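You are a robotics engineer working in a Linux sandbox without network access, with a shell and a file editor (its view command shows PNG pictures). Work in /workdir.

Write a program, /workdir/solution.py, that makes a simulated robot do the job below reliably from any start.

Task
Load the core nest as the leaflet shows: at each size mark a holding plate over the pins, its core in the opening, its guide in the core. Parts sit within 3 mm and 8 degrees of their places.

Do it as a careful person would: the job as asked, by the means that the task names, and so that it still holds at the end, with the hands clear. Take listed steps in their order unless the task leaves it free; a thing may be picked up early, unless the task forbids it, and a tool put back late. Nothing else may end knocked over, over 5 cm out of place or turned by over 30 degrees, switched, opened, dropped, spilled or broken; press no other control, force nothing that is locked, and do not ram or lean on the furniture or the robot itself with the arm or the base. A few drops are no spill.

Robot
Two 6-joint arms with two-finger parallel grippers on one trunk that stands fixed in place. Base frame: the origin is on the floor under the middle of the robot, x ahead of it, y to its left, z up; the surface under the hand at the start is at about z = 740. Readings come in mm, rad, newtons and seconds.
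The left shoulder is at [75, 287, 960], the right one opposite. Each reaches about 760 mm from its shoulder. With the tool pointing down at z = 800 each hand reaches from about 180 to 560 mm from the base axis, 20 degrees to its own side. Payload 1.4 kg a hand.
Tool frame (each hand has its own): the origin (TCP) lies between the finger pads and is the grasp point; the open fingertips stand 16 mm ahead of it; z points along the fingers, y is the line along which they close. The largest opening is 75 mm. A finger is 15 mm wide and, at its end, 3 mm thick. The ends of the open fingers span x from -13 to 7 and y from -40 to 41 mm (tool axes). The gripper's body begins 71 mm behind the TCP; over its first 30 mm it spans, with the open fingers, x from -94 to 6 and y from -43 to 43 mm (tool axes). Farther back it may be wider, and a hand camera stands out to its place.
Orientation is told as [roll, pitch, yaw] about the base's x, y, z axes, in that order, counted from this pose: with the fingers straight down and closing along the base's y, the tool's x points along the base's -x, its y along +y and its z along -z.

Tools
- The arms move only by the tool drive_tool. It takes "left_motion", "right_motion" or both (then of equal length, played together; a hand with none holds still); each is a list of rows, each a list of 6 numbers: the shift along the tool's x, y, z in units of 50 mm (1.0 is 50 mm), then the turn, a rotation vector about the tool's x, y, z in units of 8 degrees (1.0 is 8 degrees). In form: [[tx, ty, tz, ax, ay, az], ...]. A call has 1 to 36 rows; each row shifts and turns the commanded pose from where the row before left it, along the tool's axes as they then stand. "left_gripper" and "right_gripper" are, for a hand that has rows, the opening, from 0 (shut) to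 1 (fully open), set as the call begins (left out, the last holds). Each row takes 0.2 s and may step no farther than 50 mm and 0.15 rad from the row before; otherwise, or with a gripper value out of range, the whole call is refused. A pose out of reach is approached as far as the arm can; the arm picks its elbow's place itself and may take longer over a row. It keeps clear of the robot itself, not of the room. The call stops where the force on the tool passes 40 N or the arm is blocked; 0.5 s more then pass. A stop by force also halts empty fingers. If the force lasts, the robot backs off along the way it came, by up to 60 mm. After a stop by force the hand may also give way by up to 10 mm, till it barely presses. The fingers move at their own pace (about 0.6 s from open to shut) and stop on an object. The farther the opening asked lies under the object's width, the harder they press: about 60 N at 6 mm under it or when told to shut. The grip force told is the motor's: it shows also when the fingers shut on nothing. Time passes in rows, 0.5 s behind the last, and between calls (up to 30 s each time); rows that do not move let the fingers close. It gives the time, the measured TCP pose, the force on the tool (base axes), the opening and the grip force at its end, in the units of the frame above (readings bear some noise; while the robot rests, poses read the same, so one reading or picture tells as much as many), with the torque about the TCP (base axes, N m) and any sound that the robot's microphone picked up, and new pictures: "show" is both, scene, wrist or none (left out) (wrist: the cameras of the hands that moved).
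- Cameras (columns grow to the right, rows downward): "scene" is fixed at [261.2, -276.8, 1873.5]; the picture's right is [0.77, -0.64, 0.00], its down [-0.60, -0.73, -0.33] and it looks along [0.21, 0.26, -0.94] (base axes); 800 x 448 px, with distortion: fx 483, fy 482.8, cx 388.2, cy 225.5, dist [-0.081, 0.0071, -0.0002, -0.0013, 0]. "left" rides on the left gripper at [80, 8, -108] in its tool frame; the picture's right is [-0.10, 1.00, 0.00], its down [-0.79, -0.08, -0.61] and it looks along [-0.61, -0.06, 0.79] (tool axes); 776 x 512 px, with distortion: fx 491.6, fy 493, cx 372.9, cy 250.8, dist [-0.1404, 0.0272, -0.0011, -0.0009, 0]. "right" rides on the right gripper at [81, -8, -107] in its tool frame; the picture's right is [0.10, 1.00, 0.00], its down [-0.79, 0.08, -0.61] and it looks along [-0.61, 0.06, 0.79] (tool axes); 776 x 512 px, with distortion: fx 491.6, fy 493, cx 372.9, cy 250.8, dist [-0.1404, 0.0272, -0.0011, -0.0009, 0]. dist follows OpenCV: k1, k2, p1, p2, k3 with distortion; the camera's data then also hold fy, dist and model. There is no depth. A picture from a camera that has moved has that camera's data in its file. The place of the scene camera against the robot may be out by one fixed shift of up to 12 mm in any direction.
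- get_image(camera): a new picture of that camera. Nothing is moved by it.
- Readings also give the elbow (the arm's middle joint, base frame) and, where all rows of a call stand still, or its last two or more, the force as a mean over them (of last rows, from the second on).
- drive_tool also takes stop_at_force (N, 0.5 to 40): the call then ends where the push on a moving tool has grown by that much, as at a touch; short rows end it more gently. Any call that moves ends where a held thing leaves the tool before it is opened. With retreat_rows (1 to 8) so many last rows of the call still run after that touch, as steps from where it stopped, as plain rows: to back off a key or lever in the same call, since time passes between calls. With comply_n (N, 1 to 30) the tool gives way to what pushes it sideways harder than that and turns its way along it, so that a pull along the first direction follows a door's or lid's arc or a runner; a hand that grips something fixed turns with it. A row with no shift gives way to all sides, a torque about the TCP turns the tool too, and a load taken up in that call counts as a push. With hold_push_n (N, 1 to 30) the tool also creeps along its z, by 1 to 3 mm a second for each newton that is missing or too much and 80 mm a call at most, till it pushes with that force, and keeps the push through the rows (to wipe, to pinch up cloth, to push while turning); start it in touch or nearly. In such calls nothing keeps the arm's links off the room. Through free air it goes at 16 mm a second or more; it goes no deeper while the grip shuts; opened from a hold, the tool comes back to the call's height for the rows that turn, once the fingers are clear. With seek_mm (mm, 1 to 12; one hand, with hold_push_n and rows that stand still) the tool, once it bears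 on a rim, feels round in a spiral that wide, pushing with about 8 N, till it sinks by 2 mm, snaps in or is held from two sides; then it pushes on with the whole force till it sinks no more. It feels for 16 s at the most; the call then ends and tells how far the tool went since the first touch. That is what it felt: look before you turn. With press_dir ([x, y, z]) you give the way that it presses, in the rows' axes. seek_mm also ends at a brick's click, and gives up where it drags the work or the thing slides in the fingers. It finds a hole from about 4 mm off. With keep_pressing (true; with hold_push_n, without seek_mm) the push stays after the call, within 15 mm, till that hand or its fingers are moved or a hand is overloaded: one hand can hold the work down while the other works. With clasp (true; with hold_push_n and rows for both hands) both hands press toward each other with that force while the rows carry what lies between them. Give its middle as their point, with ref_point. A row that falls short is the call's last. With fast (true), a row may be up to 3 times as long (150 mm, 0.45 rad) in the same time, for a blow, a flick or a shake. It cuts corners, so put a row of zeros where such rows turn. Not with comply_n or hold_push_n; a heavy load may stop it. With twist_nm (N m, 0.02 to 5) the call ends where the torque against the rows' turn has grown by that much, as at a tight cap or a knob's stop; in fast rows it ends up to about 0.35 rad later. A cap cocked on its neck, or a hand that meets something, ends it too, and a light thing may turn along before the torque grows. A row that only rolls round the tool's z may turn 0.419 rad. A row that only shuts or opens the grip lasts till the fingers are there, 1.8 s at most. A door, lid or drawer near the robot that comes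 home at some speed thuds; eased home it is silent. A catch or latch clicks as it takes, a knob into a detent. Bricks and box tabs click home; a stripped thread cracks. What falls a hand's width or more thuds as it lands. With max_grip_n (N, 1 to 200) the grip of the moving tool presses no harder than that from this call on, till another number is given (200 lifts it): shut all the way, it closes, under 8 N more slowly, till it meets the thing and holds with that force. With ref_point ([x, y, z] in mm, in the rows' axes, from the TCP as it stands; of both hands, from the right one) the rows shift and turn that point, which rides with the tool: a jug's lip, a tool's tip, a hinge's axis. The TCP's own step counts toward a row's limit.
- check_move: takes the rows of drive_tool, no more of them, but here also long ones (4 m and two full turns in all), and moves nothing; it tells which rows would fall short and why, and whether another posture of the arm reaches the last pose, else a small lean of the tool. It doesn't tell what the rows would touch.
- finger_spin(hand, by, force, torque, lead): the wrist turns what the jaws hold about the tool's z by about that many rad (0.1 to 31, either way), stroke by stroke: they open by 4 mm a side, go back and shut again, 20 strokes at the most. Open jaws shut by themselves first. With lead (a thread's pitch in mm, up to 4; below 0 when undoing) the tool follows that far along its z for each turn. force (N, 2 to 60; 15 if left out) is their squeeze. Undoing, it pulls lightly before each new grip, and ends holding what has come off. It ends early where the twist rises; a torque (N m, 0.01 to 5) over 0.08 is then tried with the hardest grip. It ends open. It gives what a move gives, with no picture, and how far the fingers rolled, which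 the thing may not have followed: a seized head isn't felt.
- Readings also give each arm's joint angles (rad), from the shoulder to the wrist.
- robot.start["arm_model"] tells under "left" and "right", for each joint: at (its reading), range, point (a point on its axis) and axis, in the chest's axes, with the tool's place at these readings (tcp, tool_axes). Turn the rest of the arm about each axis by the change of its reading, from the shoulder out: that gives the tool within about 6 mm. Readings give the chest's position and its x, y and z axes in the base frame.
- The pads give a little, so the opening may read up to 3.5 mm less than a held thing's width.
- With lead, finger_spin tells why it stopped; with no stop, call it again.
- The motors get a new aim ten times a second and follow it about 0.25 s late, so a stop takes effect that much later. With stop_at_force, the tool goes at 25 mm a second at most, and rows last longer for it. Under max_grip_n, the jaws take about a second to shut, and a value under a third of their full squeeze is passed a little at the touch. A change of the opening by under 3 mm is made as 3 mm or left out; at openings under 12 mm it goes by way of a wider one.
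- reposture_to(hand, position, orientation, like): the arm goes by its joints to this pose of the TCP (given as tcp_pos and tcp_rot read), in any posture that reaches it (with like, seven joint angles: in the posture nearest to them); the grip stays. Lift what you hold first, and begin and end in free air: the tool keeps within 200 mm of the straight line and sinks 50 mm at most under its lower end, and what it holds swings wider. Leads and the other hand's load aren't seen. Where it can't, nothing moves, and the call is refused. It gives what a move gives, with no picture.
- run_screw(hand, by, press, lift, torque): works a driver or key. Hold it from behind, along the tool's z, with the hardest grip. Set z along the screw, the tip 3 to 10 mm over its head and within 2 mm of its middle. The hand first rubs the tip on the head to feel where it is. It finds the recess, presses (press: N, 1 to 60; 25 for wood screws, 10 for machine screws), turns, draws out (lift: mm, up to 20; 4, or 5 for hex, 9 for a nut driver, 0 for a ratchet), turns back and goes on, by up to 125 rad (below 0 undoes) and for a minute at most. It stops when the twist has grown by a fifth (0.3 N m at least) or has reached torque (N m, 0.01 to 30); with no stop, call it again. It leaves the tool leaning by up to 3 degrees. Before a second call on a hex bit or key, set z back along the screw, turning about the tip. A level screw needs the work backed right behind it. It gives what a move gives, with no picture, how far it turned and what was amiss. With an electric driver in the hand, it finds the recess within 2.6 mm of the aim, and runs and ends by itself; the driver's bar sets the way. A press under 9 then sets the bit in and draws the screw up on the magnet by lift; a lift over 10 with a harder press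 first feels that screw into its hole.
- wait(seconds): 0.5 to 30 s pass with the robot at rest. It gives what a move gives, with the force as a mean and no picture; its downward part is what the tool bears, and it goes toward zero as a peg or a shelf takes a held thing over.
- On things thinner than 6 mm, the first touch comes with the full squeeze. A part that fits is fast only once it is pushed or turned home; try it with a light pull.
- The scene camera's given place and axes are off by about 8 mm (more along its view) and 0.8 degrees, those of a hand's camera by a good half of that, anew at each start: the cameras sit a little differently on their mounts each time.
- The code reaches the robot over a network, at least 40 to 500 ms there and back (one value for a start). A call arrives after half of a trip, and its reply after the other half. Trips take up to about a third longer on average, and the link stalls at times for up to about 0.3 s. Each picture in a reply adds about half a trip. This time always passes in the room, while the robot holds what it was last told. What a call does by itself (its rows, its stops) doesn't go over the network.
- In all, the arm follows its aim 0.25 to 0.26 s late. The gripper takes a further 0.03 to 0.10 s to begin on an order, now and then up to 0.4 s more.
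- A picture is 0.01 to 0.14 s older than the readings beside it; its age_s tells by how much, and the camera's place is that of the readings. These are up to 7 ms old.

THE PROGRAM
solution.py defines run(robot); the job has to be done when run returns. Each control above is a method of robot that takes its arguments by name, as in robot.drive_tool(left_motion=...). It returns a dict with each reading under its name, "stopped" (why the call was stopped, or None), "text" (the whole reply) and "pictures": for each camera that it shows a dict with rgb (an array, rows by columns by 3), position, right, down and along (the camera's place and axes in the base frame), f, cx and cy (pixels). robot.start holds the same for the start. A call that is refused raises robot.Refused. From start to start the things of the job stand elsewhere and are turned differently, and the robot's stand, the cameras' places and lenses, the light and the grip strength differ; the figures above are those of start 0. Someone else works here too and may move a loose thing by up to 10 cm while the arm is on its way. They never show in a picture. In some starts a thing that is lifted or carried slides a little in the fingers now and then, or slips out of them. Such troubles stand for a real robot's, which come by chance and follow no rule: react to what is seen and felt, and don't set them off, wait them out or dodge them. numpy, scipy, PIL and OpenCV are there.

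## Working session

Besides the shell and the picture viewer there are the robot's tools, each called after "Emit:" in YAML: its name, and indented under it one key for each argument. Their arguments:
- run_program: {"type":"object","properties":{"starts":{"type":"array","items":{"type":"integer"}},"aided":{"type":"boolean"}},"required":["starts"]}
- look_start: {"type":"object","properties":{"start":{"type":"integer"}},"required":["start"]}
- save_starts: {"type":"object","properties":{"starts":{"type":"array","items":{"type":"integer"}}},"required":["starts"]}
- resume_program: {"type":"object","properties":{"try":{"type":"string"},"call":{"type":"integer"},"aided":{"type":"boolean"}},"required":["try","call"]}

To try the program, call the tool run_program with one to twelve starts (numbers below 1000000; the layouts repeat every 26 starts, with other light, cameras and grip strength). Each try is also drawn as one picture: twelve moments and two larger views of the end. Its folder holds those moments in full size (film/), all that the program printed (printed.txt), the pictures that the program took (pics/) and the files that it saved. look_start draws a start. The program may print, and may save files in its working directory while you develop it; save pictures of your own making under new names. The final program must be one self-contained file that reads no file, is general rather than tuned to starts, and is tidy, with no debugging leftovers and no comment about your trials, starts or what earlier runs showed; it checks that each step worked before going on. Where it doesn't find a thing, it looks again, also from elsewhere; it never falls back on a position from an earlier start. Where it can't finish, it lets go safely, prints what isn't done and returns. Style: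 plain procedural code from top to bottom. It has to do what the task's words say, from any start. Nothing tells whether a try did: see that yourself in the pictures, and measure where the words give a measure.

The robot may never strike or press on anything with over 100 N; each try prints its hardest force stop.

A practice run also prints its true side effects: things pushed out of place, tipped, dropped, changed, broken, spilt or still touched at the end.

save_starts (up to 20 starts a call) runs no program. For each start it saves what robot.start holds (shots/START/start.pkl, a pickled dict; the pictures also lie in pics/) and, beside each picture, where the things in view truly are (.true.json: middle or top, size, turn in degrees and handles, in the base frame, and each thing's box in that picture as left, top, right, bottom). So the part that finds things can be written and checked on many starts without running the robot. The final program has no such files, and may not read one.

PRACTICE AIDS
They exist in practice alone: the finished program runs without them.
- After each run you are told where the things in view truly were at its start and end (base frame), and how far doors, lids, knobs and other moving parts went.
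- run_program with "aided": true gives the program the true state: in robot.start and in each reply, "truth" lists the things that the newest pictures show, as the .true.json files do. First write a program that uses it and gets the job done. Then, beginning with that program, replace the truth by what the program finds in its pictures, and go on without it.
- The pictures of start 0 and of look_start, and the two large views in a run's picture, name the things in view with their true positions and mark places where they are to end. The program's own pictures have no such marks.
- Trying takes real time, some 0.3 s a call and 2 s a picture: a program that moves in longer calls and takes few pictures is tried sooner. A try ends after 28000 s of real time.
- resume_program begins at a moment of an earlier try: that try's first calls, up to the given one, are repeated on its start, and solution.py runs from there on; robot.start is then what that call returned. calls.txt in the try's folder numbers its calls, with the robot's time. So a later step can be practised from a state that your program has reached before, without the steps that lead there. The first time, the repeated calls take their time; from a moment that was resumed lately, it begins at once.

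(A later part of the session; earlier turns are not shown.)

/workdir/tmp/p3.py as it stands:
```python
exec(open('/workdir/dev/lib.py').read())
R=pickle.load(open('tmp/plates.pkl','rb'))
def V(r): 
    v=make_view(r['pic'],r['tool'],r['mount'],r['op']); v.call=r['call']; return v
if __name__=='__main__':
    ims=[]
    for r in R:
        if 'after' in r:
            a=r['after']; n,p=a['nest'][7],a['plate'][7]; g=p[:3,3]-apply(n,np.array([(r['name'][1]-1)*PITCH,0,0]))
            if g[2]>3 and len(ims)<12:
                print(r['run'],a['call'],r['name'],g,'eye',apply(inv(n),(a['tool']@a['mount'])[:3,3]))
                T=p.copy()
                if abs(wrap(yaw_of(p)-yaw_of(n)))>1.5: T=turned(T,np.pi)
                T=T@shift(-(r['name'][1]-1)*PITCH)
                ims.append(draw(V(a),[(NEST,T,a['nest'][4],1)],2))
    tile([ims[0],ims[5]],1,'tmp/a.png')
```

```bash
cd /workdir && cat src/e_find.py && cat tmp/p7.py && cat tmp/e1.py
```

```text
# ---------------------------------------------------------------- finding the parts

LEVELS = {"plate": (TABLE + STAND_HEIGHT, TABLE), "core": (TABLE,), "guide": (TABLE,)}
FALLEN = {"plate": ((0, 12, 25), (12, 35, 58)),  # tilts in degrees, heights of the middle
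          "core": ((0, 20, 90), (20, 40, 60)),
          "guide": ((0, 45, 79, 120), (18, 40, 62))}
IN_HAND = np.array([3 * DEG, 3 * DEG, 4 * DEG, 3, 3, 3])  # how far a held part may have shifted

# Places to look at, from the nest, and those from which the search for each kind spreads out.
SWEEP = grid(range(-240, 201, 110), range(-600, 501, 120))
FIRST_LOOK = {"plate": (0, 380), "core": (-50, -340), "guide": (-50, -340)}
# Looks for a part that was lost: the place, from where it was last, the distance and the turn.
LOOKS_AFTER_LOSS = ((0, 0, 290, 0), (0, 0, 330, 60), (0, 0, 330, -60), (-160, 0, 330, 0),
                    (-80, 150, 330, 40), (-80, -150, 330, -40), (80, 150, 330, -40),
                    (80, -150, 330, 40), (140, 0, 330, 60), (140, 0, 330, -60))


def base_of(name):
    """The thing that a part is seated on."""
    kind, size = name
    return NEST if kind == "plate" else (KINDS[KINDS.index(kind) - 1], size)


def seat_of(job, name):
    kind, size = name
    along = (size - 1) * PITCH if kind == "plate" else 0
    return job.things[base_of(name)] @ shift(along, 0, SEAT_Z[kind])


def seat_on(job, name, base, part):
    """A part's seat when its base is at this pose, the way round that is nearest to the part."""
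    seat = base @ inv(job.things[base_of(name)]) @ seat_of(job, name)
    turn = yaw_of(inv(seat) @ part)
    if name[0] != "guide":
        turn -= wrap(turn, 2 * np.pi / TURNS[name[0]])
    return turned(seat, turn)


def lose(job, name):
    job.last_places[name] = job.things.pop(name)[:3, 3]
    job.seated.discard(name)


def match_near(view, name, T, span, things):
    return best_match(view, name, [settled(T)], level_shifts(span, min(2, span / 4)), things)


def refit(view, name, T, span, things):
    """Looks for a level thing within this span of a pose. Gives its pose, or None."""
    fit = fit_thing(view, name, match_near(view, name, T, span, things), things)
    return fit.pose if fit.seen else None


def see(job, view, name, span):
    """Looks for a loose part near its known place. Notes where it is, or that it is not there."""
    T = match_near(view, name, job.things[name], span, job.things)
    fit = fit_loose(view, name, T, job.things, RESTING if is_level(T) else SLANTED)
    if fit.seen:
        job.things[name] = fit.pose
    else:
        lose(job, name)
    return fit.seen


def see_held(job, arm, view, things):
    """Measures how the held part sits in the fingers, also after it has slid in them."""
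    name, T = arm.held, view.tool @ arm.in_hand
    fit = fit_thing(view, name, T, things, IN_HAND)
    if fit.quality < 0.66:
        swung = [about(view.tool[:3, 1], view.tool[:3, 3], angle) @ T
                 for angle in np.arange(-30, 31, 5) * DEG]
        slid = grid(np.arange(-14, 15, 1.5), [0], np.arange(-14, 15, 1.5)) @ view.tool[:3, :3].T
        other = fit_thing(view, name, best_match(view, name, swung, slid, {}), things, IN_HAND)
        if other.quality > fit.quality + 0.1:
            fit = other
    if fit.seen:
        arm.in_hand = inv(view.tool) @ fit.pose
    job.things[name] = view.tool @ arm.in_hand


def see_seated(job, view, name):
    """Whether a picture shows a part down on its seat. If so, it is noted as seated."""
    base, seat = job.things[base_of(name)], seat_of(job, name)
    seen = refit(view, base_of(name), base, 8, {**job.things, name: seat})
    slack = 5.0 if seen is None or name[0] == "plate" else 2.5
    base = base if seen is None else seen
    there = seat_on(job, name, base, seat)
    T = refit(view, name, there, slack, {**job.things, base_of(name): base})
    if T is None or np.abs((inv(there) @ T)[:3, 3]).max() > slack or not is_level(T):
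        return False
    job.things[name] = seat
    job.seated.add(name)
    return True


def spot_standing(job, view, name):
    """Looks all over a picture for a part that stands on the table or on the stand."""
    kind = name[0]
    for place in [place for z in LEVELS[kind] for place in likely_spots(view, name, z, 4)]:
        if any(np.linalg.norm(T[:2, 3] - place[:2]) < 20 for T in job.things.values()):
            continue
        fit = fit_upright(view, name, place, job.things)
        if fit.quality > QUALITY[kind] + 0.1 * (kind == "plate") and fit.count >= 44 and all(
                fit_upright(view, (kind, size), place, job.things).quality < fit.quality - 0.08
                for size in range(3) if size != name[1]):
            job.things[name] = fit.pose
            return True
    return False


def fallen_poses(kind):
    """Ways in which a dropped part may lie, with its middle over the origin."""
    tilts, heights = FALLEN[kind]
    poses = []
    for tilt in tilts:
        headings = {0: [0], 90: range(0, 180, 15)}.get(tilt, range(0, 360, 45 if tilt < 40 else 15))
        yaws = [0] if kind == "guide" else range(0, 90, 18)
        for heading, yaw, height in grid(headings, yaws, heights):
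            axes = rot([0, 0, heading * DEG]) @ rot([0, tilt * DEG, 0]) @ rot([0, 0, yaw * DEG])
            poses.append(pose(axes, (0, 0, height)) @ shift(z=-HEIGHT[kind] / 2))
    return poses


def is_plausible(job, view, name, T):
    """Whether a part at T rests on something, and is not a known one of another size."""
    points = apply(T, part_points(name))
    height = points[:, 2].min() - TABLE
    gap = min(distance_to(other, apply(inv(where), points)).min()
              for other, where in job.things.items())
    middle = np.array([0, 0, HEIGHT[name[0]] / 2])
    twins = [project(view, apply(where, middle)) - project(view, apply(T, middle))
             for other, where in job.things.items() if other[0] == name[0]]
    return (height > -8 and gap > -8 and (height < STAND_HEIGHT + 8 or gap < 8)
            and all(np.linalg.norm(twin) > 12 for twin in twins))


def spot_fallen(job, view, name, place):
    """Looks around a place for a part that may lie at any slant and on other things."""
    lying = fallen_poses(name[0])
    poses = [shift(*place + tile) @ T for tile in level_shifts(80, 80) for T in lying]
    poses = matches(view, name, poses, level_shifts(40, 5), {}, 3.5, 60)[:150]
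    poses = [best_match(view, name, [T], level_shifts(4.5, 1.5), {}) for T in poses]
    fits = [fit_thing(view, name, T, {}, LOOSE) for T in poses]
    fits = [fit_loose(view, name, fit.pose, job.things, LOOSE, 5)
            for fit in fits if fit.quality > 0.35]
    fits = [fit for fit in fits if fit.quality > 0.62 and fit.support > 40
            and is_plausible(job, view, name, fit.pose)]
    if fits:
        job.things[name] = max(fits, key=lambda fit: fit.support).pose
    return bool(fits)


def confirm(job, name):
    """Looks again, from elsewhere, at a part that was spotted. Forgets it if it is not there."""
    T = job.things[name]
    for distance, turn in grid((250, 330), (30 * DEG, -30 * DEG, 0)):
        view = look_at(job, job.arms[int(T[1, 3] < 0)], T[:3, 3], distance, turn)
        if view:
            near = match_near(view, name, T, 12, job.things)
            fit = fit_loose(view, name, near, job.things, LOOSE)
            if fit.quality > 0.62 and fit.support > 24:
                job.things[name] = fit.pose
                return
    del job.things[name]


def spot(job, view, name, place):
    """Looks for a part in a picture of a place. One that was lost may lie anywhere, anyhow."""
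    if name not in job.last_places:
        spot_standing(job, view, name)
    elif base_of(name) in job.seated and see_seated(job, view, name):
        return
    elif spot_standing(job, view, name) or spot_fallen(job, view, name, place):
        confirm(job, name)


def survey(job, names):
    """Looks from place to place till these parts are all found. Tells whether they are."""
    around = SWEEP[np.argsort(np.linalg.norm(SWEEP - FIRST_LOOK[names[0][0]], axis=1))]
    looks = [(job.last_places[name][:2] + (x, y), distance, turn * DEG)
             for name in names if name in job.last_places
             for x, y, distance, turn in LOOKS_AFTER_LOSS]
    looks += [(place, 330, 0) for place in job.things[NEST][:2, 3] + around]
    for (x, y), distance, turn in looks:
        missing = [name for name in names if name not in job.things]
        place = np.array([x, y, TABLE])
        view = missing and look_at(job, job.arms[int(y < 0)], place, distance, turn)
        for name in missing if view else ():
            spot(job, view, name, place)
    return all(name in job.things for name in names)
exec(open('/workdir/tmp/p5.py').read().split("for k in sys.argv[1:]:\n    nest")[0])
np.set_printoptions(precision=2)
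good={}
for i,r in enumerate(R):
    if 'after' in r: good[r['run'],r['name'],r['hand']]=r['after']['plate'][7]
for k in sys.argv[1:]:
    nest_edges=VAR[k]; A=[]; miss=[]
    for r in R:
        key=(r['run'],r['name'],r['hand'])
        if '023_start69' in r['run'] or key not in good: continue
        v=V(r); x=np.array([(r['name'][1]-1)*PITCH,0,0]); ray=r['plate'][7][:3,3]-v.camera[:3,3]; M=rot([0,0,-np.arctan2(ray[1],ray[0])])
        f=refit2(v,r)
        if not f.seen: miss.append((r['run'][5:],r['call'],f.count)); continue
        A.append(np.r_[M@(good[key][:3,3]-apply(f.pose,x)),wrap(yaw_of(good[key])-yaw_of(f.pose),np.pi)/DEG])
    A=np.array(A); print(k,len(A),'mean',A.mean(0),'sd',A.std(0),'pct',np.percentile(A[:,0],[2,10,50,90,98]),miss,flush=True)
import glob,re,numpy as np
rows=[]
for f in sorted(glob.glob('/workdir/runs/02[0-9]_*/notes.txt')):
    L=open(f).read().split('\n')
    for i,l in enumerate(L):
        m=re.search(r' lowered (\d+) .* end \[(.*?)\] F \[(.*)\]',l)
        if m:
            nxt=[x for x in L[i+1:i+8] if 'SEATED' in x or 'mishap' in x][:1]
            e=np.array(m.group(2).split(),float)
            rows.append((e[2],e,int(m.group(1)),f.split('/')[3],m.group(3),nxt[0][:70] if nxt else ''))
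rows.sort(key=lambda r:-r[0])
for r in rows[:22]: print(r[1:])
print(len(rows))
for r in rows:
    if 'NOT' in r[5]: print('NS',r[1:])
```

```bash
cd /workdir && cat src/c_arm.py && cat dev/debug.py
```

```text
# ---------------------------------------------------------------- arms

JOINTS = [0, 1, 3, 4, 5, 6]
FRICTION = np.array([2.2, 13.5, 5, 5, 4.5, 4.3]) * 1e-3  # how far each joint trails its command
STIFFNESS = np.array([80, 80, 80, 10, 10, 10]) * 1e3  # N mm / rad
LEAST_ELBOW = 0.45
SHOULDER = (75.0, 287.0)
SHUT_GRIPPER = gripper_points(0)
ROW_UNITS = np.array([8 * DEG] * 3 + [50.0] * 3)
STILL = [[0.0] * 6] * 3
EASING = (0.45, 0.15, 0.0)  # how much of a move's last step is left after each of its last rows


class Mishap(Exception):
    """A move was refused, was stopped or fell short, or the held part has left the fingers."""


def nearest_rotation(columns):
    u, _, vt = np.linalg.svd(np.array(columns, float).T)
    return u @ vt


def about(axis, point, angle):
    R = rot(axis * angle)
    return pose(R, point - R @ point)


def angle_about(axis, start, end):
    sine = np.linalg.det([axis, start, end])
    return np.arctan2(sine, start @ end - (start @ axis) * (end @ axis))


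def read_pose(reply, hand):
    turn = Rotation.from_euler("xyz", reply[hand + "_tcp_rot"]).as_matrix()
    return pose(turn @ DOWN, reply[hand + "_tcp_pos"])


def make_arm(robot, hand):
    start, model = robot.start, robot.start["arm_model"][hand]
    at, limits, points, axes = (np.array(model[key], float)[JOINTS]
                                for key in ("at", "range", "point", "axis"))
    axes /= np.linalg.norm(axes, axis=1, keepdims=True)
    points += start["chest position"]
    points[4] = points[5] + axes[5] * ((points[4] - points[5]) @ axes[5])  # the wrist's centre
    tool = pose(nearest_rotation(model["tool_axes"]), np.add(model["tcp"], start["chest position"]))
    picture = start["pictures"][hand]
    camera = pose(nearest_rotation([picture[key] for key in ("right", "down", "along")]),
                  picture["position"])
    arm = SimpleNamespace(robot=robot, hand=hand, at=at, limits=limits, points=points, axes=axes,
                          tool=tool, mount=inv(read_pose(start, hand)) @ camera,
                          errors=np.zeros(14), sightings=[], held=None, in_hand=None,
                          pressing=0.0, upset=False, keep_off=np.full(2, np.inf))
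    take_readings(arm, start)
    arm.command = arm.joints
    return arm


def forward(arm, joints):
    """The tool's pose, as the robot would read it, at these joint angles."""
    T = np.eye(4)
    for axis, point, angle in zip(arm.axes, arm.points, joints - arm.at):
        T = T @ about(axis, point, angle)
    return T @ arm.tool


def inverse(arm, T, least_elbow=0.0):
    """The joint angles for a pose; for one too far out, those of the nearest with its axes."""
    up, pitch, _, _, side, roll = arm.axes
    foot, shoulder, elbow, wrist, centre, _ = arm.points
    move = T @ inv(arm.tool)
    swing = angle_about(up, centre - foot, apply(move, centre) - foot)
    move = about(up, foot, -swing) @ move
    along = move[:3, :3] @ roll
    square = angle_about(side, roll, pitch)
    sway = square - np.sign(square) * np.arccos(np.clip(pitch @ along, -1, 1))
    slope = angle_about(pitch, rot(side * sway) @ roll, along)
    spin = roll @ rotvec(rot(-side * sway) @ rot(-pitch * slope) @ move[:3, :3])
    target = apply(move, centre) - rot(pitch * slope) @ (centre - wrist) - shoulder
    upper, fore = elbow - shoulder, wrist - elbow
    cosine = (target @ target - upper @ upper - fore @ fore) / 2
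    cosine /= np.linalg.norm(upper) * np.linalg.norm(fore)
    bend = np.arccos(np.clip(cosine, -1, 1)) - angle_about(pitch, upper, fore)
    bend = max(bend, least_elbow - arm.at[2])
    lift = angle_about(pitch, upper + rot(pitch * bend) @ fore, target)
    return wrap(arm.at + (swing, lift, bend, slope - lift - bend, sway, spin))


def corrections(errors):
    """An arm's errors as the pose of its base, its joints' offsets and the pose of its tool."""
    return flat(errors[:3], errors[3]), np.r_[0, errors[4:8], 0], twist(errors[8:])


def tool_pose(arm, joints=None, errors=None):
    """Where the tool truly is."""
    base, offsets, end = corrections(arm.errors if errors is None else errors)
    return base @ forward(arm, (arm.joints if joints is None else joints) + offsets) @ end


def joints_for(arm, T):
    """The joint angles that bring the tool truly to T."""
    base, offsets, end = corrections(arm.errors)
    return inverse(arm, inv(base) @ T @ inv(end), LEAST_ELBOW + offsets[2]) - offsets


def body_clearance(points):
    """How far these points stay from the robot's trunk and shoulders."""
    x, y, z = points.T
    shoulders = np.hypot(x - SHOULDER[0], np.abs(y) - SHOULDER[1]) - 55
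    return np.minimum(np.maximum(x - 175, z - 930), np.maximum(shoulders, z - 1100)).min()


def strain(arm, T):
    """How near to its joints' limits a pose brings an arm; infinite if it is out of reach."""
    joints = joints_for(arm, T)
    room = np.minimum(joints - arm.limits[:, 0], arm.limits[:, 1] - joints)
    room[2] = min(room[2], joints[2] - LEAST_ELBOW - 0.3)
    if (room.min() < 0.06 or np.linalg.norm(T[:2, 3] - arm.keep_off) < 240
            or body_clearance(apply(forward(arm, joints), SHUT_GRIPPER)) < 5):
        return np.inf
    return np.sum(1 / (room + 0.3))


def take_readings(arm, reply):
    arm.reply = reply
    arm.joints = inverse(arm, read_pose(reply, arm.hand))
    arm.opening = reply[arm.hand + "_width"]


def sag(arm, joints):
    """How far each joint gives under the held part's weight, or as the fingertips press down."""
    point, load = TIP, -arm.pressing
    if arm.held:
        kind, size = arm.held
        point, load = arm.in_hand[:3, 3], WEIGHT[kind][size]
    heights = np.array([apply(forward(arm, joints + step), point)[2]
                        for step in np.eye(7, 6) * 1e-3])
    return load * (heights[:6] - heights[6]) / 1e-3 / STIFFNESS


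def push_of(arm):
    """How far the command lies below the tool, beyond what the load accounts for."""
    return (forward(arm, arm.joints) - forward(arm, arm.command - sag(arm, arm.joints)))[2, 3]


def rows_along(here, poses):
    """The rows of drive_tool that lead the commanded pose from here through these poses."""
    rows = []
    for T in poses:
        step = np.round(untwist(inv(here) @ T) / ROW_UNITS, 3)
        rows.append(np.roll(step, 3).tolist())
        here = here @ twist(step * ROW_UNITS)
    return rows


def rows_through(arm, commands, pace):
    """The rows that lead through these joint angles and ease into the last."""
    most = pace * np.array([0.07, 0.07, 0.07, 26.0, 26.0, 26.0])
    steps = [commands[0]]
    for start, end in zip(commands, commands[1:]):
        poses = [forward(arm, joints) for joints in np.linspace(start, end, 5)]
        longest = max(np.abs(untwist(inv(a) @ b) / most).max() for a, b in zip(poses, poses[1:]))
        count = max(4 * longest, np.abs(end - start).max() / (0.08 * pace))
        steps += list(np.linspace(start, end, int(count + 0.999) + 1)[1:])
    before, last = steps[max(len(steps) - 2, 0)], steps[-1]
    steps = steps[:max(len(steps) - 1, 1)] + [last + share * (before - last) for share in EASING]
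    return rows_along(forward(arm, steps[0]), [forward(arm, joints) for joints in steps[1:]])


def is_holding(arm, name):
    return -4 < arm.opening - grip_width(name) < 2


def expect(arm, all_well):
    if not all_well:
        arm.upset = True
        raise Mishap


def play(arm, rows, opening=None):
    """Sends rows to an arm, and checks that they ran and that it still has what it held."""
    orders = {}
    if opening is not None:
        orders[arm.hand + "_gripper"] = float(np.clip(opening / FULL_OPENING, 0, 1))
    for first in range(0, len(rows), 36):
        orders[arm.hand + "_motion"] = rows[first:first + 36]
        try:
            take_readings(arm, arm.robot.drive_tool(**orders))
            stopped = arm.reply["stopped"] or "out of reach" in arm.reply["text"]
        except arm.robot.Refused:
            stopped = True
        if stopped:
            arm.command = arm.joints
        expect(arm, not stopped and (not arm.held or is_holding(arm, arm.held)))


def drive(arm, path, opening=None, pace=1.0):
    """Moves an arm through these joint angles, leading each joint by its friction and its load."""
    commands, here = [arm.command], arm.joints
    lead = np.clip(arm.command - sag(arm, here) - here, -FRICTION - 0.015, FRICTION + 0.015)
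    for joints in np.clip(path, arm.limits[:, 0] + 0.05, arm.limits[:, 1] - 0.05):
        heading = np.sign(joints - here) * (np.abs(joints - here) > 1e-3)
        known = heading * lead if len(path) == 1 else 0  # a short step keeps the lag that it finds
        lead = np.where(heading, heading * np.maximum(known, FRICTION), lead)
        if np.abs(here + lead + sag(arm, here) - commands[-1]).max() > 1e-3:
            commands.append(here + lead + sag(arm, here))
        commands.append(joints + lead + sag(arm, joints))
        here = joints
    commands[1:] = np.clip(commands[1:], arm.limits[:, 0] + 0.03, arm.limits[:, 1] - 0.03)
    arm.command = commands[-1]
    play(arm, rows_through(arm, commands, pace), opening)
    expect(arm, np.linalg.norm((forward(arm, here) - forward(arm, arm.joints))[:3, 3]) < 28)


def nudge(arm, change, count=1):
    """Applies a small change of pose to the command, with no lead, so many times over."""
    here, step = forward(arm, arm.command), inv(tool_pose(arm)) @ change @ tool_pose(arm)
    poses = [here @ np.linalg.matrix_power(step, k + 1) for k in range(count)]
    arm.command = inverse(arm, poses[-1])
    play(arm, rows_along(here, poses))


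def relax(arm):
    """Takes all the push out of an arm."""
    rows, arm.command = rows_through(arm, [arm.command, arm.joints], 0.5), arm.joints
    play(arm, rows)


def set_fingers(arm, opening):
    play(arm, STILL, opening)


def command_afresh(arm):
    """Tells the arm outright where to be, so that the rows that follow start from a known pose."""
    command = arm.joints + sag(arm, arm.joints)
    T = forward(arm, command)
    turn = Rotation.from_matrix(T[:3, :3] @ DOWN).as_euler("xyz")
    try:
        reply = arm.robot.reposture_to(hand=arm.hand, position=T[:3, 3].tolist(),
                                       orientation=turn.tolist(),
                                       like=arm.reply[arm.hand + "_joint angles"])
    except arm.robot.Refused:
        return
    take_readings(arm, reply)
    arm.command = command


# ================================================================ development only
import pickle, time, traceback
np.set_printoptions(precision=1, suppress=True, linewidth=200)
LOG = []; STATE = SimpleNamespace(call=0, t=0.0, view=0, quiet=0, job=None)
NOTES = open('notes.txt', 'w')
def say(*a):
    print('[%d %.0fs]' % (STATE.call, STATE.t), *a, flush=True, file=NOTES)
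    if str(a[0]).startswith(('NOT', 'SURVEY', 'PICK', 'END', '!')): print('[%d]' % STATE.call, ' '.join(map(str, a))[:130], flush=True)
def fmt(T): return None if T is None else '%s yaw %.1f tilt %.1f' % (T[:3, 3], yaw_of(T) / DEG, tilt_of(T) / DEG)
def lastq(name):
    f = [l for l in LOG[-40:] if l[0] == 'fit' and l[2] == name]
    return 'q %.2f/%d' % f[-1][-2:] if f else 'q -'
class Spy:
    def __init__(self, robot): self.robot = robot; self.start = robot.start; self.Refused = robot.Refused
    def __getattr__(self, name):
        def call(**kw):
            r = getattr(self.robot, name)(**kw)
            STATE.call += 1; STATE.t = r.get('time', STATE.t)
            for p in (r.get('pictures') or {}).values(): p['call'] = STATE.call
            LOG.append(('call', STATE.call, name, dict(kw), {k: v for k, v in r.items() if k != 'pictures'}))
            extra = [l for l in r['text'].split('\n') if l and not l.startswith(('left_', 'right_', 'left joints', 'right joints', 'chest', 'time', 'stops so', 'truth'))]
            if name != 'get_image' and (extra or r.get('stopped')): say('NOTE', name, extra)
            return r
        return call
def hook(name):
    def deco(f):
        orig = globals()[name]; globals()[name] = lambda *a, **k: f(orig, *a, **k)
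    return deco
@hook('make_view')
def _(orig, picture, tool, mount, opening):
    v = orig(picture, tool, mount, opening); STATE.view += 1; v.id = STATE.view
    LOG.append(('view', v.id, picture.get('call', 0), 'left' if mount[1, 3] > 0 else 'right', {k: x for k, x in picture.items() if k != 'rgb'}, tool, mount, opening))
    return v
@hook('fit_thing')
def _(orig, view, name, T, things, *a, **k):
    f = orig(view, name, T, things, *a, **k)
    LOG.append(('fit', view.id, name, T, dict(things), a, k, f.pose, f.quality, f.count))
    return f
@hook('drive')
def _(orig, arm, path, *a, **k):
    q0 = arm.joints; r = orig(arm, path, *a, **k)
    LOG.append(('drive', STATE.call, arm.hand, q0, np.array(path), arm.joints, arm.command, sag(arm, arm.joints), arm.held, tool_pose(arm)[:3, 3] - tool_pose(arm, path[-1])[:3, 3]))
    return r
@hook('find_fingers')
def _(orig, arm, picture):
    m, q = orig(arm, picture); say('fingers', arm.hand, m[:3, 3], '%.2f' % q); return m, q
@hook('calibrate_arm')
def _(orig, job, arm):
    STATE.job = job; r = orig(job, arm); e = arm.errors
    gaps = np.array([untwist(inv(job.things[NEST]) @ tool_pose(arm, j) @ n) for j, n in arm.sightings])
    say('calibrated', arm.hand, len(gaps), 'worst %.1f' % np.linalg.norm(gaps / SIGHTING_SPREAD, axis=1).max(), 'rms', np.sqrt((gaps[:, 3:] ** 2).mean(0)), 'errors', e[:3], e[3:11] / DEG, e[11:], 'nest', job.things[NEST][:2, 3]); return r
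@hook('add_sighting')
def _(orig, job, arm, view, seen):
    n = len(arm.sightings); orig(job, arm, view, seen)
    if len(arm.sightings) <= n: say('! sighting dropped', arm.hand, n)
@hook('look')
def _(orig, arm):
    n = STATE.call; v = orig(arm)
    if STATE.call - n > 2: say('waited', STATE.call - n - 1)
    return v
@hook('spot')
def _(orig, job, view, name, place):
    orig(job, view, name, place)
    if name in job.things: say('spotted', name, fmt(job.things[name]), qof(job.things[name]))
    elif name in job.last_places: say('  not in view', view.picture['call'], place)
def qof(T):
    q = [l for l in LOG if l[0] == 'fit' and l[7] is T]
    return 'q %.2f/%d' % q[-1][-2:] if q else ''
@hook('confirm')
def _(orig, job, name):
    say('  candidate', name, fmt(job.things[name]), qof(job.things[name])); orig(job, name)
    if name not in job.things: say('NOT CONFIRMED', name, lastq(name))
@hook('plan_laying')
def _(orig, job, name):
    p = orig(job, name); say('LAY', name, p and (p.arm.hand, round(p.lean / DEG), p.end[:2, 3])); return p
@hook('survey')
def _(orig, job, names):
    r = orig(job, names)
    if not r: say('SURVEY MISSED', [n for n in names if n not in job.things])
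    return r
@hook('lose')
def _(orig, job, name):
    say('lost', name, fmt(job.things[name])); return orig(job, name)
@hook('expect')
def _(orig, arm, ok):
    if not ok: say('! mishap', arm.hand, arm.held, arm.opening, arm.reply['stopped'], tool_pose(arm)[:3, 3])
    return orig(arm, ok)
@hook('choose_transfer')
def _(orig, job, name, most):
    t = time.process_time(); p = orig(job, name, most); say('PLAN', name, p and (p.arm.hand, round(p.lean / DEG), p.seating, p.end[:2, 3]), '%.1fs' % (time.process_time() - t)); return p
@hook('plan_drag')
def _(orig, job, name):
    p = orig(job, name); say('DRAG', name, fmt(job.things[name]), p and (p.arm.hand, 'lean %.0f' % (np.arccos(-p.hook[2, 2]) / DEG), p.way)); return p
@hook('see')
def _(orig, job, view, name, span):
    r = orig(job, view, name, span)
    if not r: say('NOT SEEN', name, span, lastq(name))
    elif not is_level(job.things[name]): say('  seen', fmt(job.things[name]), lastq(name))
    return r
@hook('see_held')
def _(orig, job, arm, view, things):
    before = arm.in_hand; orig(job, arm, view, things); d = untwist(arm.in_hand @ inv(before)); d[3:] = arm.in_hand[:3, 3] - before[:3, 3]
    if arm.in_hand is before: say('HELD NOT SEEN', lastq(arm.held))
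    elif np.abs(d[3:]).max() > 2.5 or np.abs(d[:3]).max() > 3 * DEG: say('HELD SHIFTED', d[3:], d[:3] / DEG, lastq(arm.held))
@hook('pick')
def _(orig, job, name, plan):
    r = orig(job, name, plan)
    if r: d = untwist(plan.grasp @ plan.arm.in_hand); say('  picked', plan.arm.opening, d[3:], d[:3] / DEG, lastq(name))
    else: say('PICK FAILED', plan.arm.opening)
    return r
@hook('nudge')
def _(orig, arm, change, count=1):
    orig(arm, change, count); T = tool_pose(arm) @ arm.in_hand
    LOG.append(('nudge', STATE.call, (T - STATE.seat)[:3, 3], untwist(inv(STATE.seat) @ T)[:3] / DEG, count))
@hook('lower_onto')
def _(orig, arm, seat, rim):
    n = len(LOG); STATE.seat = seat; name = arm.held; q = lastq(name), lastq(base_of(name)), 'base', (seat - seat_of(STATE.job, name))[:3, 3]
    r = orig(arm, seat, rim); D = [l for l in LOG[n:] if l[0] == 'nudge']
    say('  lowered' if r else 'NOT LOWERED', len(D), *q, 'end', (tool_pose(arm) @ arm.in_hand - seat)[:3, 3], 'F', arm.reply[arm.hand + '_wrist_force'])
    say('     path', *['%.1f,%.1f,%.0f' % (*l[2][:2], l[2][2] - rim) for l in D])
    return r
@hook('see_seated')
def _(orig, job, view, name):
    r = orig(job, view, name); F = {l[2]: l for l in LOG if l[0] == 'fit' and l[1] == view.id}
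    g = inv(F[base_of(name)][7] @ inv(job.things[base_of(name)]) @ seat_of(job, name)) @ F[name][7]; d = '%s tilt %.1f' % (g[:3, 3], tilt_of(g) / DEG)
    say('SEATED' if r else 'NOT SEATED' if name in job.things else 'not at seat', name, d, lastq(name), lastq(base_of(name))); return r
@hook('run')
def _(orig, robot):
    try: orig(Spy(robot))
    except Exception: traceback.print_exc(file=__import__('sys').stdout)
    say('END cpu %.0f' % time.process_time())
    pickle.dump(LOG, open('log.pkl', 'wb'))
```

```bash
cd /workdir && python3 tmp/e1.py; cat tmp/p5.py
```

```text
(array([ 2.9, -0.2, 12.9]), 18, '026_start128', '-0.9, -0.5, 12.3', "[475 773s] NOT SEATED ('guide', 0) [-0.7 -2.8 -3.6] tilt 0.2 q 0.33/73")
(array([-0.3, -0.1,  9.3]), 18, '021_start47', '-6.4, 4.1, 6.7', "[120 225s] SEATED ('plate', 1) [-0.7 -1.2  1.5] tilt 0.2 q 0.85/138 q ")
(array([-0.6,  0.8,  4.6]), 10, '021_start47', '2.1, -0.3, 6.7', "[372 942s] SEATED ('core', 2) [ 0.1 -0.1  0.4] tilt 0.2 q 0.99/117 q 0")
(array([0.5, 1.3, 4. ]), 6, '020_start43', '2.9, 2.7, 4.0', "[172 302s] NOT SEATED ('plate', 1) [-1.9  0.6  2.5] tilt 4.6 q 0.78/14")
(array([-0.6,  2.1,  3.2]), 8, '025_start80', '-1.6, -0.6, 10.4', "[249 404s] SEATED ('plate', 2) [0.5 0.4 0.7] tilt 0.1 q 0.85/132 q 0.6")
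(array([-0.2,  2.2,  3. ]), 11, '023_start56', '2.5, -1.0, 5.8', "[74 148s] SEATED ('plate', 0) [0.5 0.6 0.3] tilt 0.5 q 0.87/123 q 0.73")
(array([-0.8,  0.6,  3. ]), 11, '025_start80', '0.6, -0.1, 6.4', "[189 297s] SEATED ('plate', 1) [-1.9 -0.9  3.5] tilt 0.9 q 0.85/135 q ")
(array([-0.9,  1.6,  2.9]), 6, '021_start39', '-3.0, -2.0, 7.7', "[198 323s] SEATED ('plate', 2) [-1.7 -0.8  3.9] tilt 1.2 q 0.83/138 q ")
(array([-0.6,  1.6,  2.3]), 9, '026_start137', '-2.9, -0.2, 7.9', "[254 458s] SEATED ('plate', 2) [-2.2 -0.7  3.6] tilt 1.0 q 0.88/126 q ")
(array([-0.7,  1.6,  2.1]), 6, '020_start28', '0.2, 0.1, 6.0', "[114 231s] SEATED ('plate', 1) [-1.5 -0.5  3. ] tilt 0.5 q 0.81/144 q ")
(array([-0.7,  0.9,  2. ]), 20, '021_start47', '1.4, -0.9, 5.7', "[83 169s] SEATED ('plate', 0) [-0.7 -0.1  1.7] tilt 0.1 q 0.87/131 q 0")
(array([-0.7,  1.7,  1.9]), 6, '023_start63', '-4.8, -1.8, 7.9', "[359 578s] SEATED ('plate', 2) [-1.9 -0.8  3.8] tilt 1.0 q 0.85/141 q ")
(array([-0.7,  0.2,  1.9]), 7, '025_start88', '-3.6, 0.8, -1.8', "[271 492s] SEATED ('core', 0) [ 0.2 -0.3  0.4] tilt 0.3 q 1.00/116 q 0")
(array([-0.3,  0.1,  1.9]), 15, '025_start97', '-0.1, -0.4, 1.7', "[190 315s] SEATED ('plate', 1) [-2.3 -0.9  3.6] tilt 0.9 q 0.86/126 q ")
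(array([-0.6, -0.5,  1.9]), 9, '025_start97', '-1.2, -0.1, -1.0', "[372 607s] SEATED ('core', 0) [-0.4 -0.8  0.3] tilt 0.1 q 1.00/116 q 0")
(array([0.3, 0.3, 1.8]), 6, '020_start26', '0.5, -0.5, -1.1', "[141 268s] SEATED ('plate', 2) [-0.3 -0.1  0.4] tilt 0.6 q 0.85/149 q ")
(array([-0.5, -0.1,  1.8]), 5, '021_start33', '0.0, -0.6, -2.8', "[259 467s] SEATED ('core', 1) [-0.2 -0.5  0.4] tilt 0.2 q 1.00/116 q 0")
(array([-0.3, -0.3,  1.8]), 4, '023_start63', '-2.0, -0.3, -4.2', "[496 814s] SEATED ('core', 2) [-0.2  0.4  0.2] tilt 0.0 q 1.00/116 q 0")
(array([-0.1,  1. ,  1.8]), 14, '026_start126', '-2.1, 1.2, 4.5', "[109 201s] SEATED ('plate', 0) [-0.8 -0.2  2.8] tilt 0.6 q 0.85/139 q ")
(array([-0.1, -1.1,  1.8]), 9, '026_start143', '0.4, -0.4, 4.9', "[430 660s] SEATED ('guide', 0) [-0.3  0.2 -0. ] tilt 0.2 q 0.86/74 q 0")
(array([-0.4,  0.1,  1.7]), 6, '021_start31', '-0.9, -0.4, -1.2', "[244 506s] SEATED ('core', 1) [ 0.4 -0.7  0.2] tilt 0.1 q 1.00/116 q 0")
(array([0. , 0.4, 1.7]), 5, '021_start43', '2.7, -0.2, -0.3', "[85 172s] SEATED ('plate', 0) [ 1.3  0.4 -0.6] tilt 1.1 q 0.90/118 q 0")
435
NS (array([ 2.9, -0.2, 12.9]), 18, '026_start128', '-0.9, -0.5, 12.3', "[475 773s] NOT SEATED ('guide', 0) [-0.7 -2.8 -3.6] tilt 0.2 q 0.33/73")
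NS (array([0.5, 1.3, 4. ]), 6, '020_start43', '2.9, 2.7, 4.0', "[172 302s] NOT SEATED ('plate', 1) [-1.9  0.6  2.5] tilt 4.6 q 0.78/14")
NS (array([-1.4,  0.8,  0.2]), 7, '023_start69', '0.3, -1.3, -0.5', "[105 197s] NOT SEATED ('plate', 1) [22.8 -5.4 -1.2] tilt 1.0 q 0.21/12")
exec(open('/workdir/tmp/p3.py').read().split("if __name__")[0])
def make(near=50,label=999,bevel=None,pins=0,W=59.6,pz=13.0,end=150,n=40):
    def f(eye):
        edges = []
        for side in (-1, 1):
            x, y = side * 186.3, side * W
            if side * eye[1] < near: edges.append(line((-186, y, -0.3), (186, y, -0.3), n, (0, -side, 0)))
            elif bevel and side*eye[1]<bevel[1]: edges.append(line((-186, side*bevel[0], 0), (186, side*bevel[0], 0), 40, (0, -side, 0)))
            if side * eye[0] < end: edges.append(line((x, -58, -0.3), (x, 58, -0.3), 8, (-side, 0, 0)))
        for size in range(3):
            x = (size - 1) * PITCH
            edges.append(rounded_square(CORE_HALF[size] - 0.6, 7.8, 0.4, x=x, yellow=1))
            for z, side in ((-4.6, 1), (-27.2, -1)):
                if pins: edges.append(circle(4,pz,pins,1,x+side*PIN_X))
                if eye[1]<label:
                    edges.append(line((x - 42, -60.8, z), (x + 42, -60.8, z), 7, (0, 0, side)))
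                    e = x + 42.4 * side
                    edges.append(line((e, -60.8, -5), (e, -60.8, -27), 4, (side, 0, 0)))
        return edges
    return f
VAR={'cur':make(),'lab':make(label=-80),'n20':make(20,-80),'n0':make(0,-80),'n-20':make(-20,-80),'pin':make(pins=16),'n20pin':make(20,-80,pins=16),'n0pin':make(0,-80,pins=16),'bev':make(20,-80,(58.5,999)),'bevpin':make(20,-80,(58.5,999),16)}
VAR.update({k:eval(k) for k in sys.argv[1:] if k.startswith('make')})
def refit2(v,rec):
    f=rec['nest']; return fit_thing(v,NEST,f[3],f[4])
for k in sys.argv[1:]:
    nest_edges=VAR[k]; A=[];B=[];Q=[];miss=0
    for r in R:
        v,va=V(r),V(r['after']) if 'after' in r else None
        if '023_start69' in r['run']: continue
        x=np.array([(r['name'][1]-1)*PITCH,0,0]); ray=r['plate'][7][:3,3]-v.camera[:3,3]; M=rot([0,0,-np.arctan2(ray[1],ray[0])])
        f=refit2(v,r); miss+=not f.seen; Q.append((f.quality,f.count))
        if r['ok']:
            P=r['path']; inn=P[P[:,2]<10]; d=apply(r['nest'][7],x)-apply(f.pose,x)
            if len(inn) and r['end'][2]<5: B.append(np.r_[(M@(inn[0]+d))[:2],(r['end']+d)[2]])
        if va:
            f=refit2(va,r['after']); p=r['after']['plate'][7]; A.append(np.r_[M@(p[:3,3]-apply(f.pose,x)),wrap(yaw_of(p)-yaw_of(f.pose),np.pi)/DEG])
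    A=np.array(A);B=np.array(B); np.set_printoptions(precision=2)
    print('%-10s after mean'%k,A.mean(0),'sd',A.std(0),'max',np.abs(A).max(0),'| insert mean',B.mean(0),'sd',B.std(0),'max',np.abs(B).max(0),'q',np.mean(Q,0),'minq %.2f'%np.min(Q,0)[0],'miss',miss,flush=True)
```

```bash
cd /workdir && cat dev/lib.py | head -60; cat tmp/p3.py | head -30; ls runs | tail -14; ls runs/026_start126 runs/026_start126/pics | head -30
```

```text
import pickle,glob,sys,time,json,os
exec(''.join(open(f).read() for f in sorted(glob.glob('/workdir/src/*.py'))))
np.set_printoptions(precision=1, suppress=True, linewidth=200)
def load(run):
    run=run if run.startswith('runs') else 'runs/'+run
    L=pickle.load(open(run+'/log.pkl','rb')); return run,L
def get_view(run,L,vid=None,call=None):
    for l in L:
        if l[0]=='view' and (l[1]==vid or l[2]==call): rec=l
    _,i,c,hand,pic,tool,mount,op=rec
    pic=dict(pic); shots=[l[1] for l in L if l[0]=='call' and (l[2]=='get_image' or l[3].get('show'))]
    files=[f for f in sorted(glob.glob(run+'/pics/*.png'),key=lambda f:int(os.path.basename(f).split('_')[0])) if '/000_' not in f]
    pic['rgb']=cv2.imread(files[shots.index(c)] if c else f'{run}/pics/000_{hand}.png')[...,::-1].copy()
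    v=make_view(pic,tool,mount,op); v.id=i; v.call=c; v.hand=hand; return v
def draw(view,fits,scale=2,box=None,gain=None):
    im=view.picture['rgb'][...,::-1].astype(np.float32); im=np.clip(im*(gain or 170/np.percentile(im,85)),0,255).astype(np.uint8)
    im=cv2.resize(im,None,fx=scale,fy=scale,interpolation=cv2.INTER_CUBIC)
    for name,T,things,foot in fits:
        e=visible_edges(view,name,T,things)
        if not len(e): continue
        px,n,off,found=measure_edges(view,T,e,3)
        for p,o,f in zip(px,off,found):
            col=(0,255,0) if f and abs(o)<.7 else (0,200,255) if f else (0,0,255)
            cv2.circle(im,tuple(np.round((p+.5)*scale*16-8).astype(int)),int(16*1.2),col,-1,cv2.LINE_AA,4)
    if box: im=im[box[1]*scale:box[3]*scale,box[0]*scale:box[2]*scale]
    im=im.copy(); cv2.putText(im,'call %d'%view.call,(5,15),0,0.5,(0,255,255),1)
    return im
def last_fits(L,vid,minq=0):
    F={}
    for l in L:
        if l[0]=='fit' and l[1]==vid and l[8]>=minq: F[l[2]]=(l[2],l[7],l[4],True)
    return list(F.values())
def tile(ims,cols,out):
    h=max(i.shape[0] for i in ims); w=max(i.shape[1] for i in ims)
    ims=[cv2.copyMakeBorder(i,0,h-i.shape[0],0,w-i.shape[1],0) for i in ims]
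    while len(ims)%cols: ims.append(np.zeros_like(ims[0]))
    cv2.imwrite(out,np.vstack([np.hstack(ims[k:k+cols]) for k in range(0,len(ims),cols)]))
exec(open('/workdir/dev/lib.py').read())
R=pickle.load(open('tmp/plates.pkl','rb'))
def V(r): 
    v=make_view(r['pic'],r['tool'],r['mount'],r['op']); v.call=r['call']; return v
if __name__=='__main__':
    ims=[]
    for r in R:
        if 'after' in r:
            a=r['after']; n,p=a['nest'][7],a['plate'][7]; g=p[:3,3]-apply(n,np.array([(r['name'][1]-1)*PITCH,0,0]))
            if g[2]>3 and len(ims)<12:
                print(r['run'],a['call'],r['name'],g,'eye',apply(inv(n),(a['tool']@a['mount'])[:3,3]))
                T=p.copy()
                if abs(wrap(yaw_of(p)-yaw_of(n)))>1.5: T=turned(T,np.pi)
                T=T@shift(-(r['name'][1]-1)*PITCH)
                ims.append(draw(V(a),[(NEST,T,a['nest'][4],1)],2))
    tile([ims[0],ims[5]],1,'tmp/a.png')
025_start96
025_start97
026_start126
026_start127
026_start128
026_start129
026_start130
026_start134
026_start135
026_start136
026_start137
026_start143
026_start144
026_start145
runs/026_start126:
calls.txt
film
film.png
log.pkl
notes.txt
pics
printed.txt
solution.py

runs/026_start126/pics:
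000_left.json
000_left.png
000_right.json
000_right.png
000_scene.json
000_scene.png
004_left.json
004_left.png
010_right.json
010_right.png
014_left.json
014_left.png
021_left.json
021_left.png
025_left.json
025_left.png
029_left.json
029_left.png
033_left.json
```

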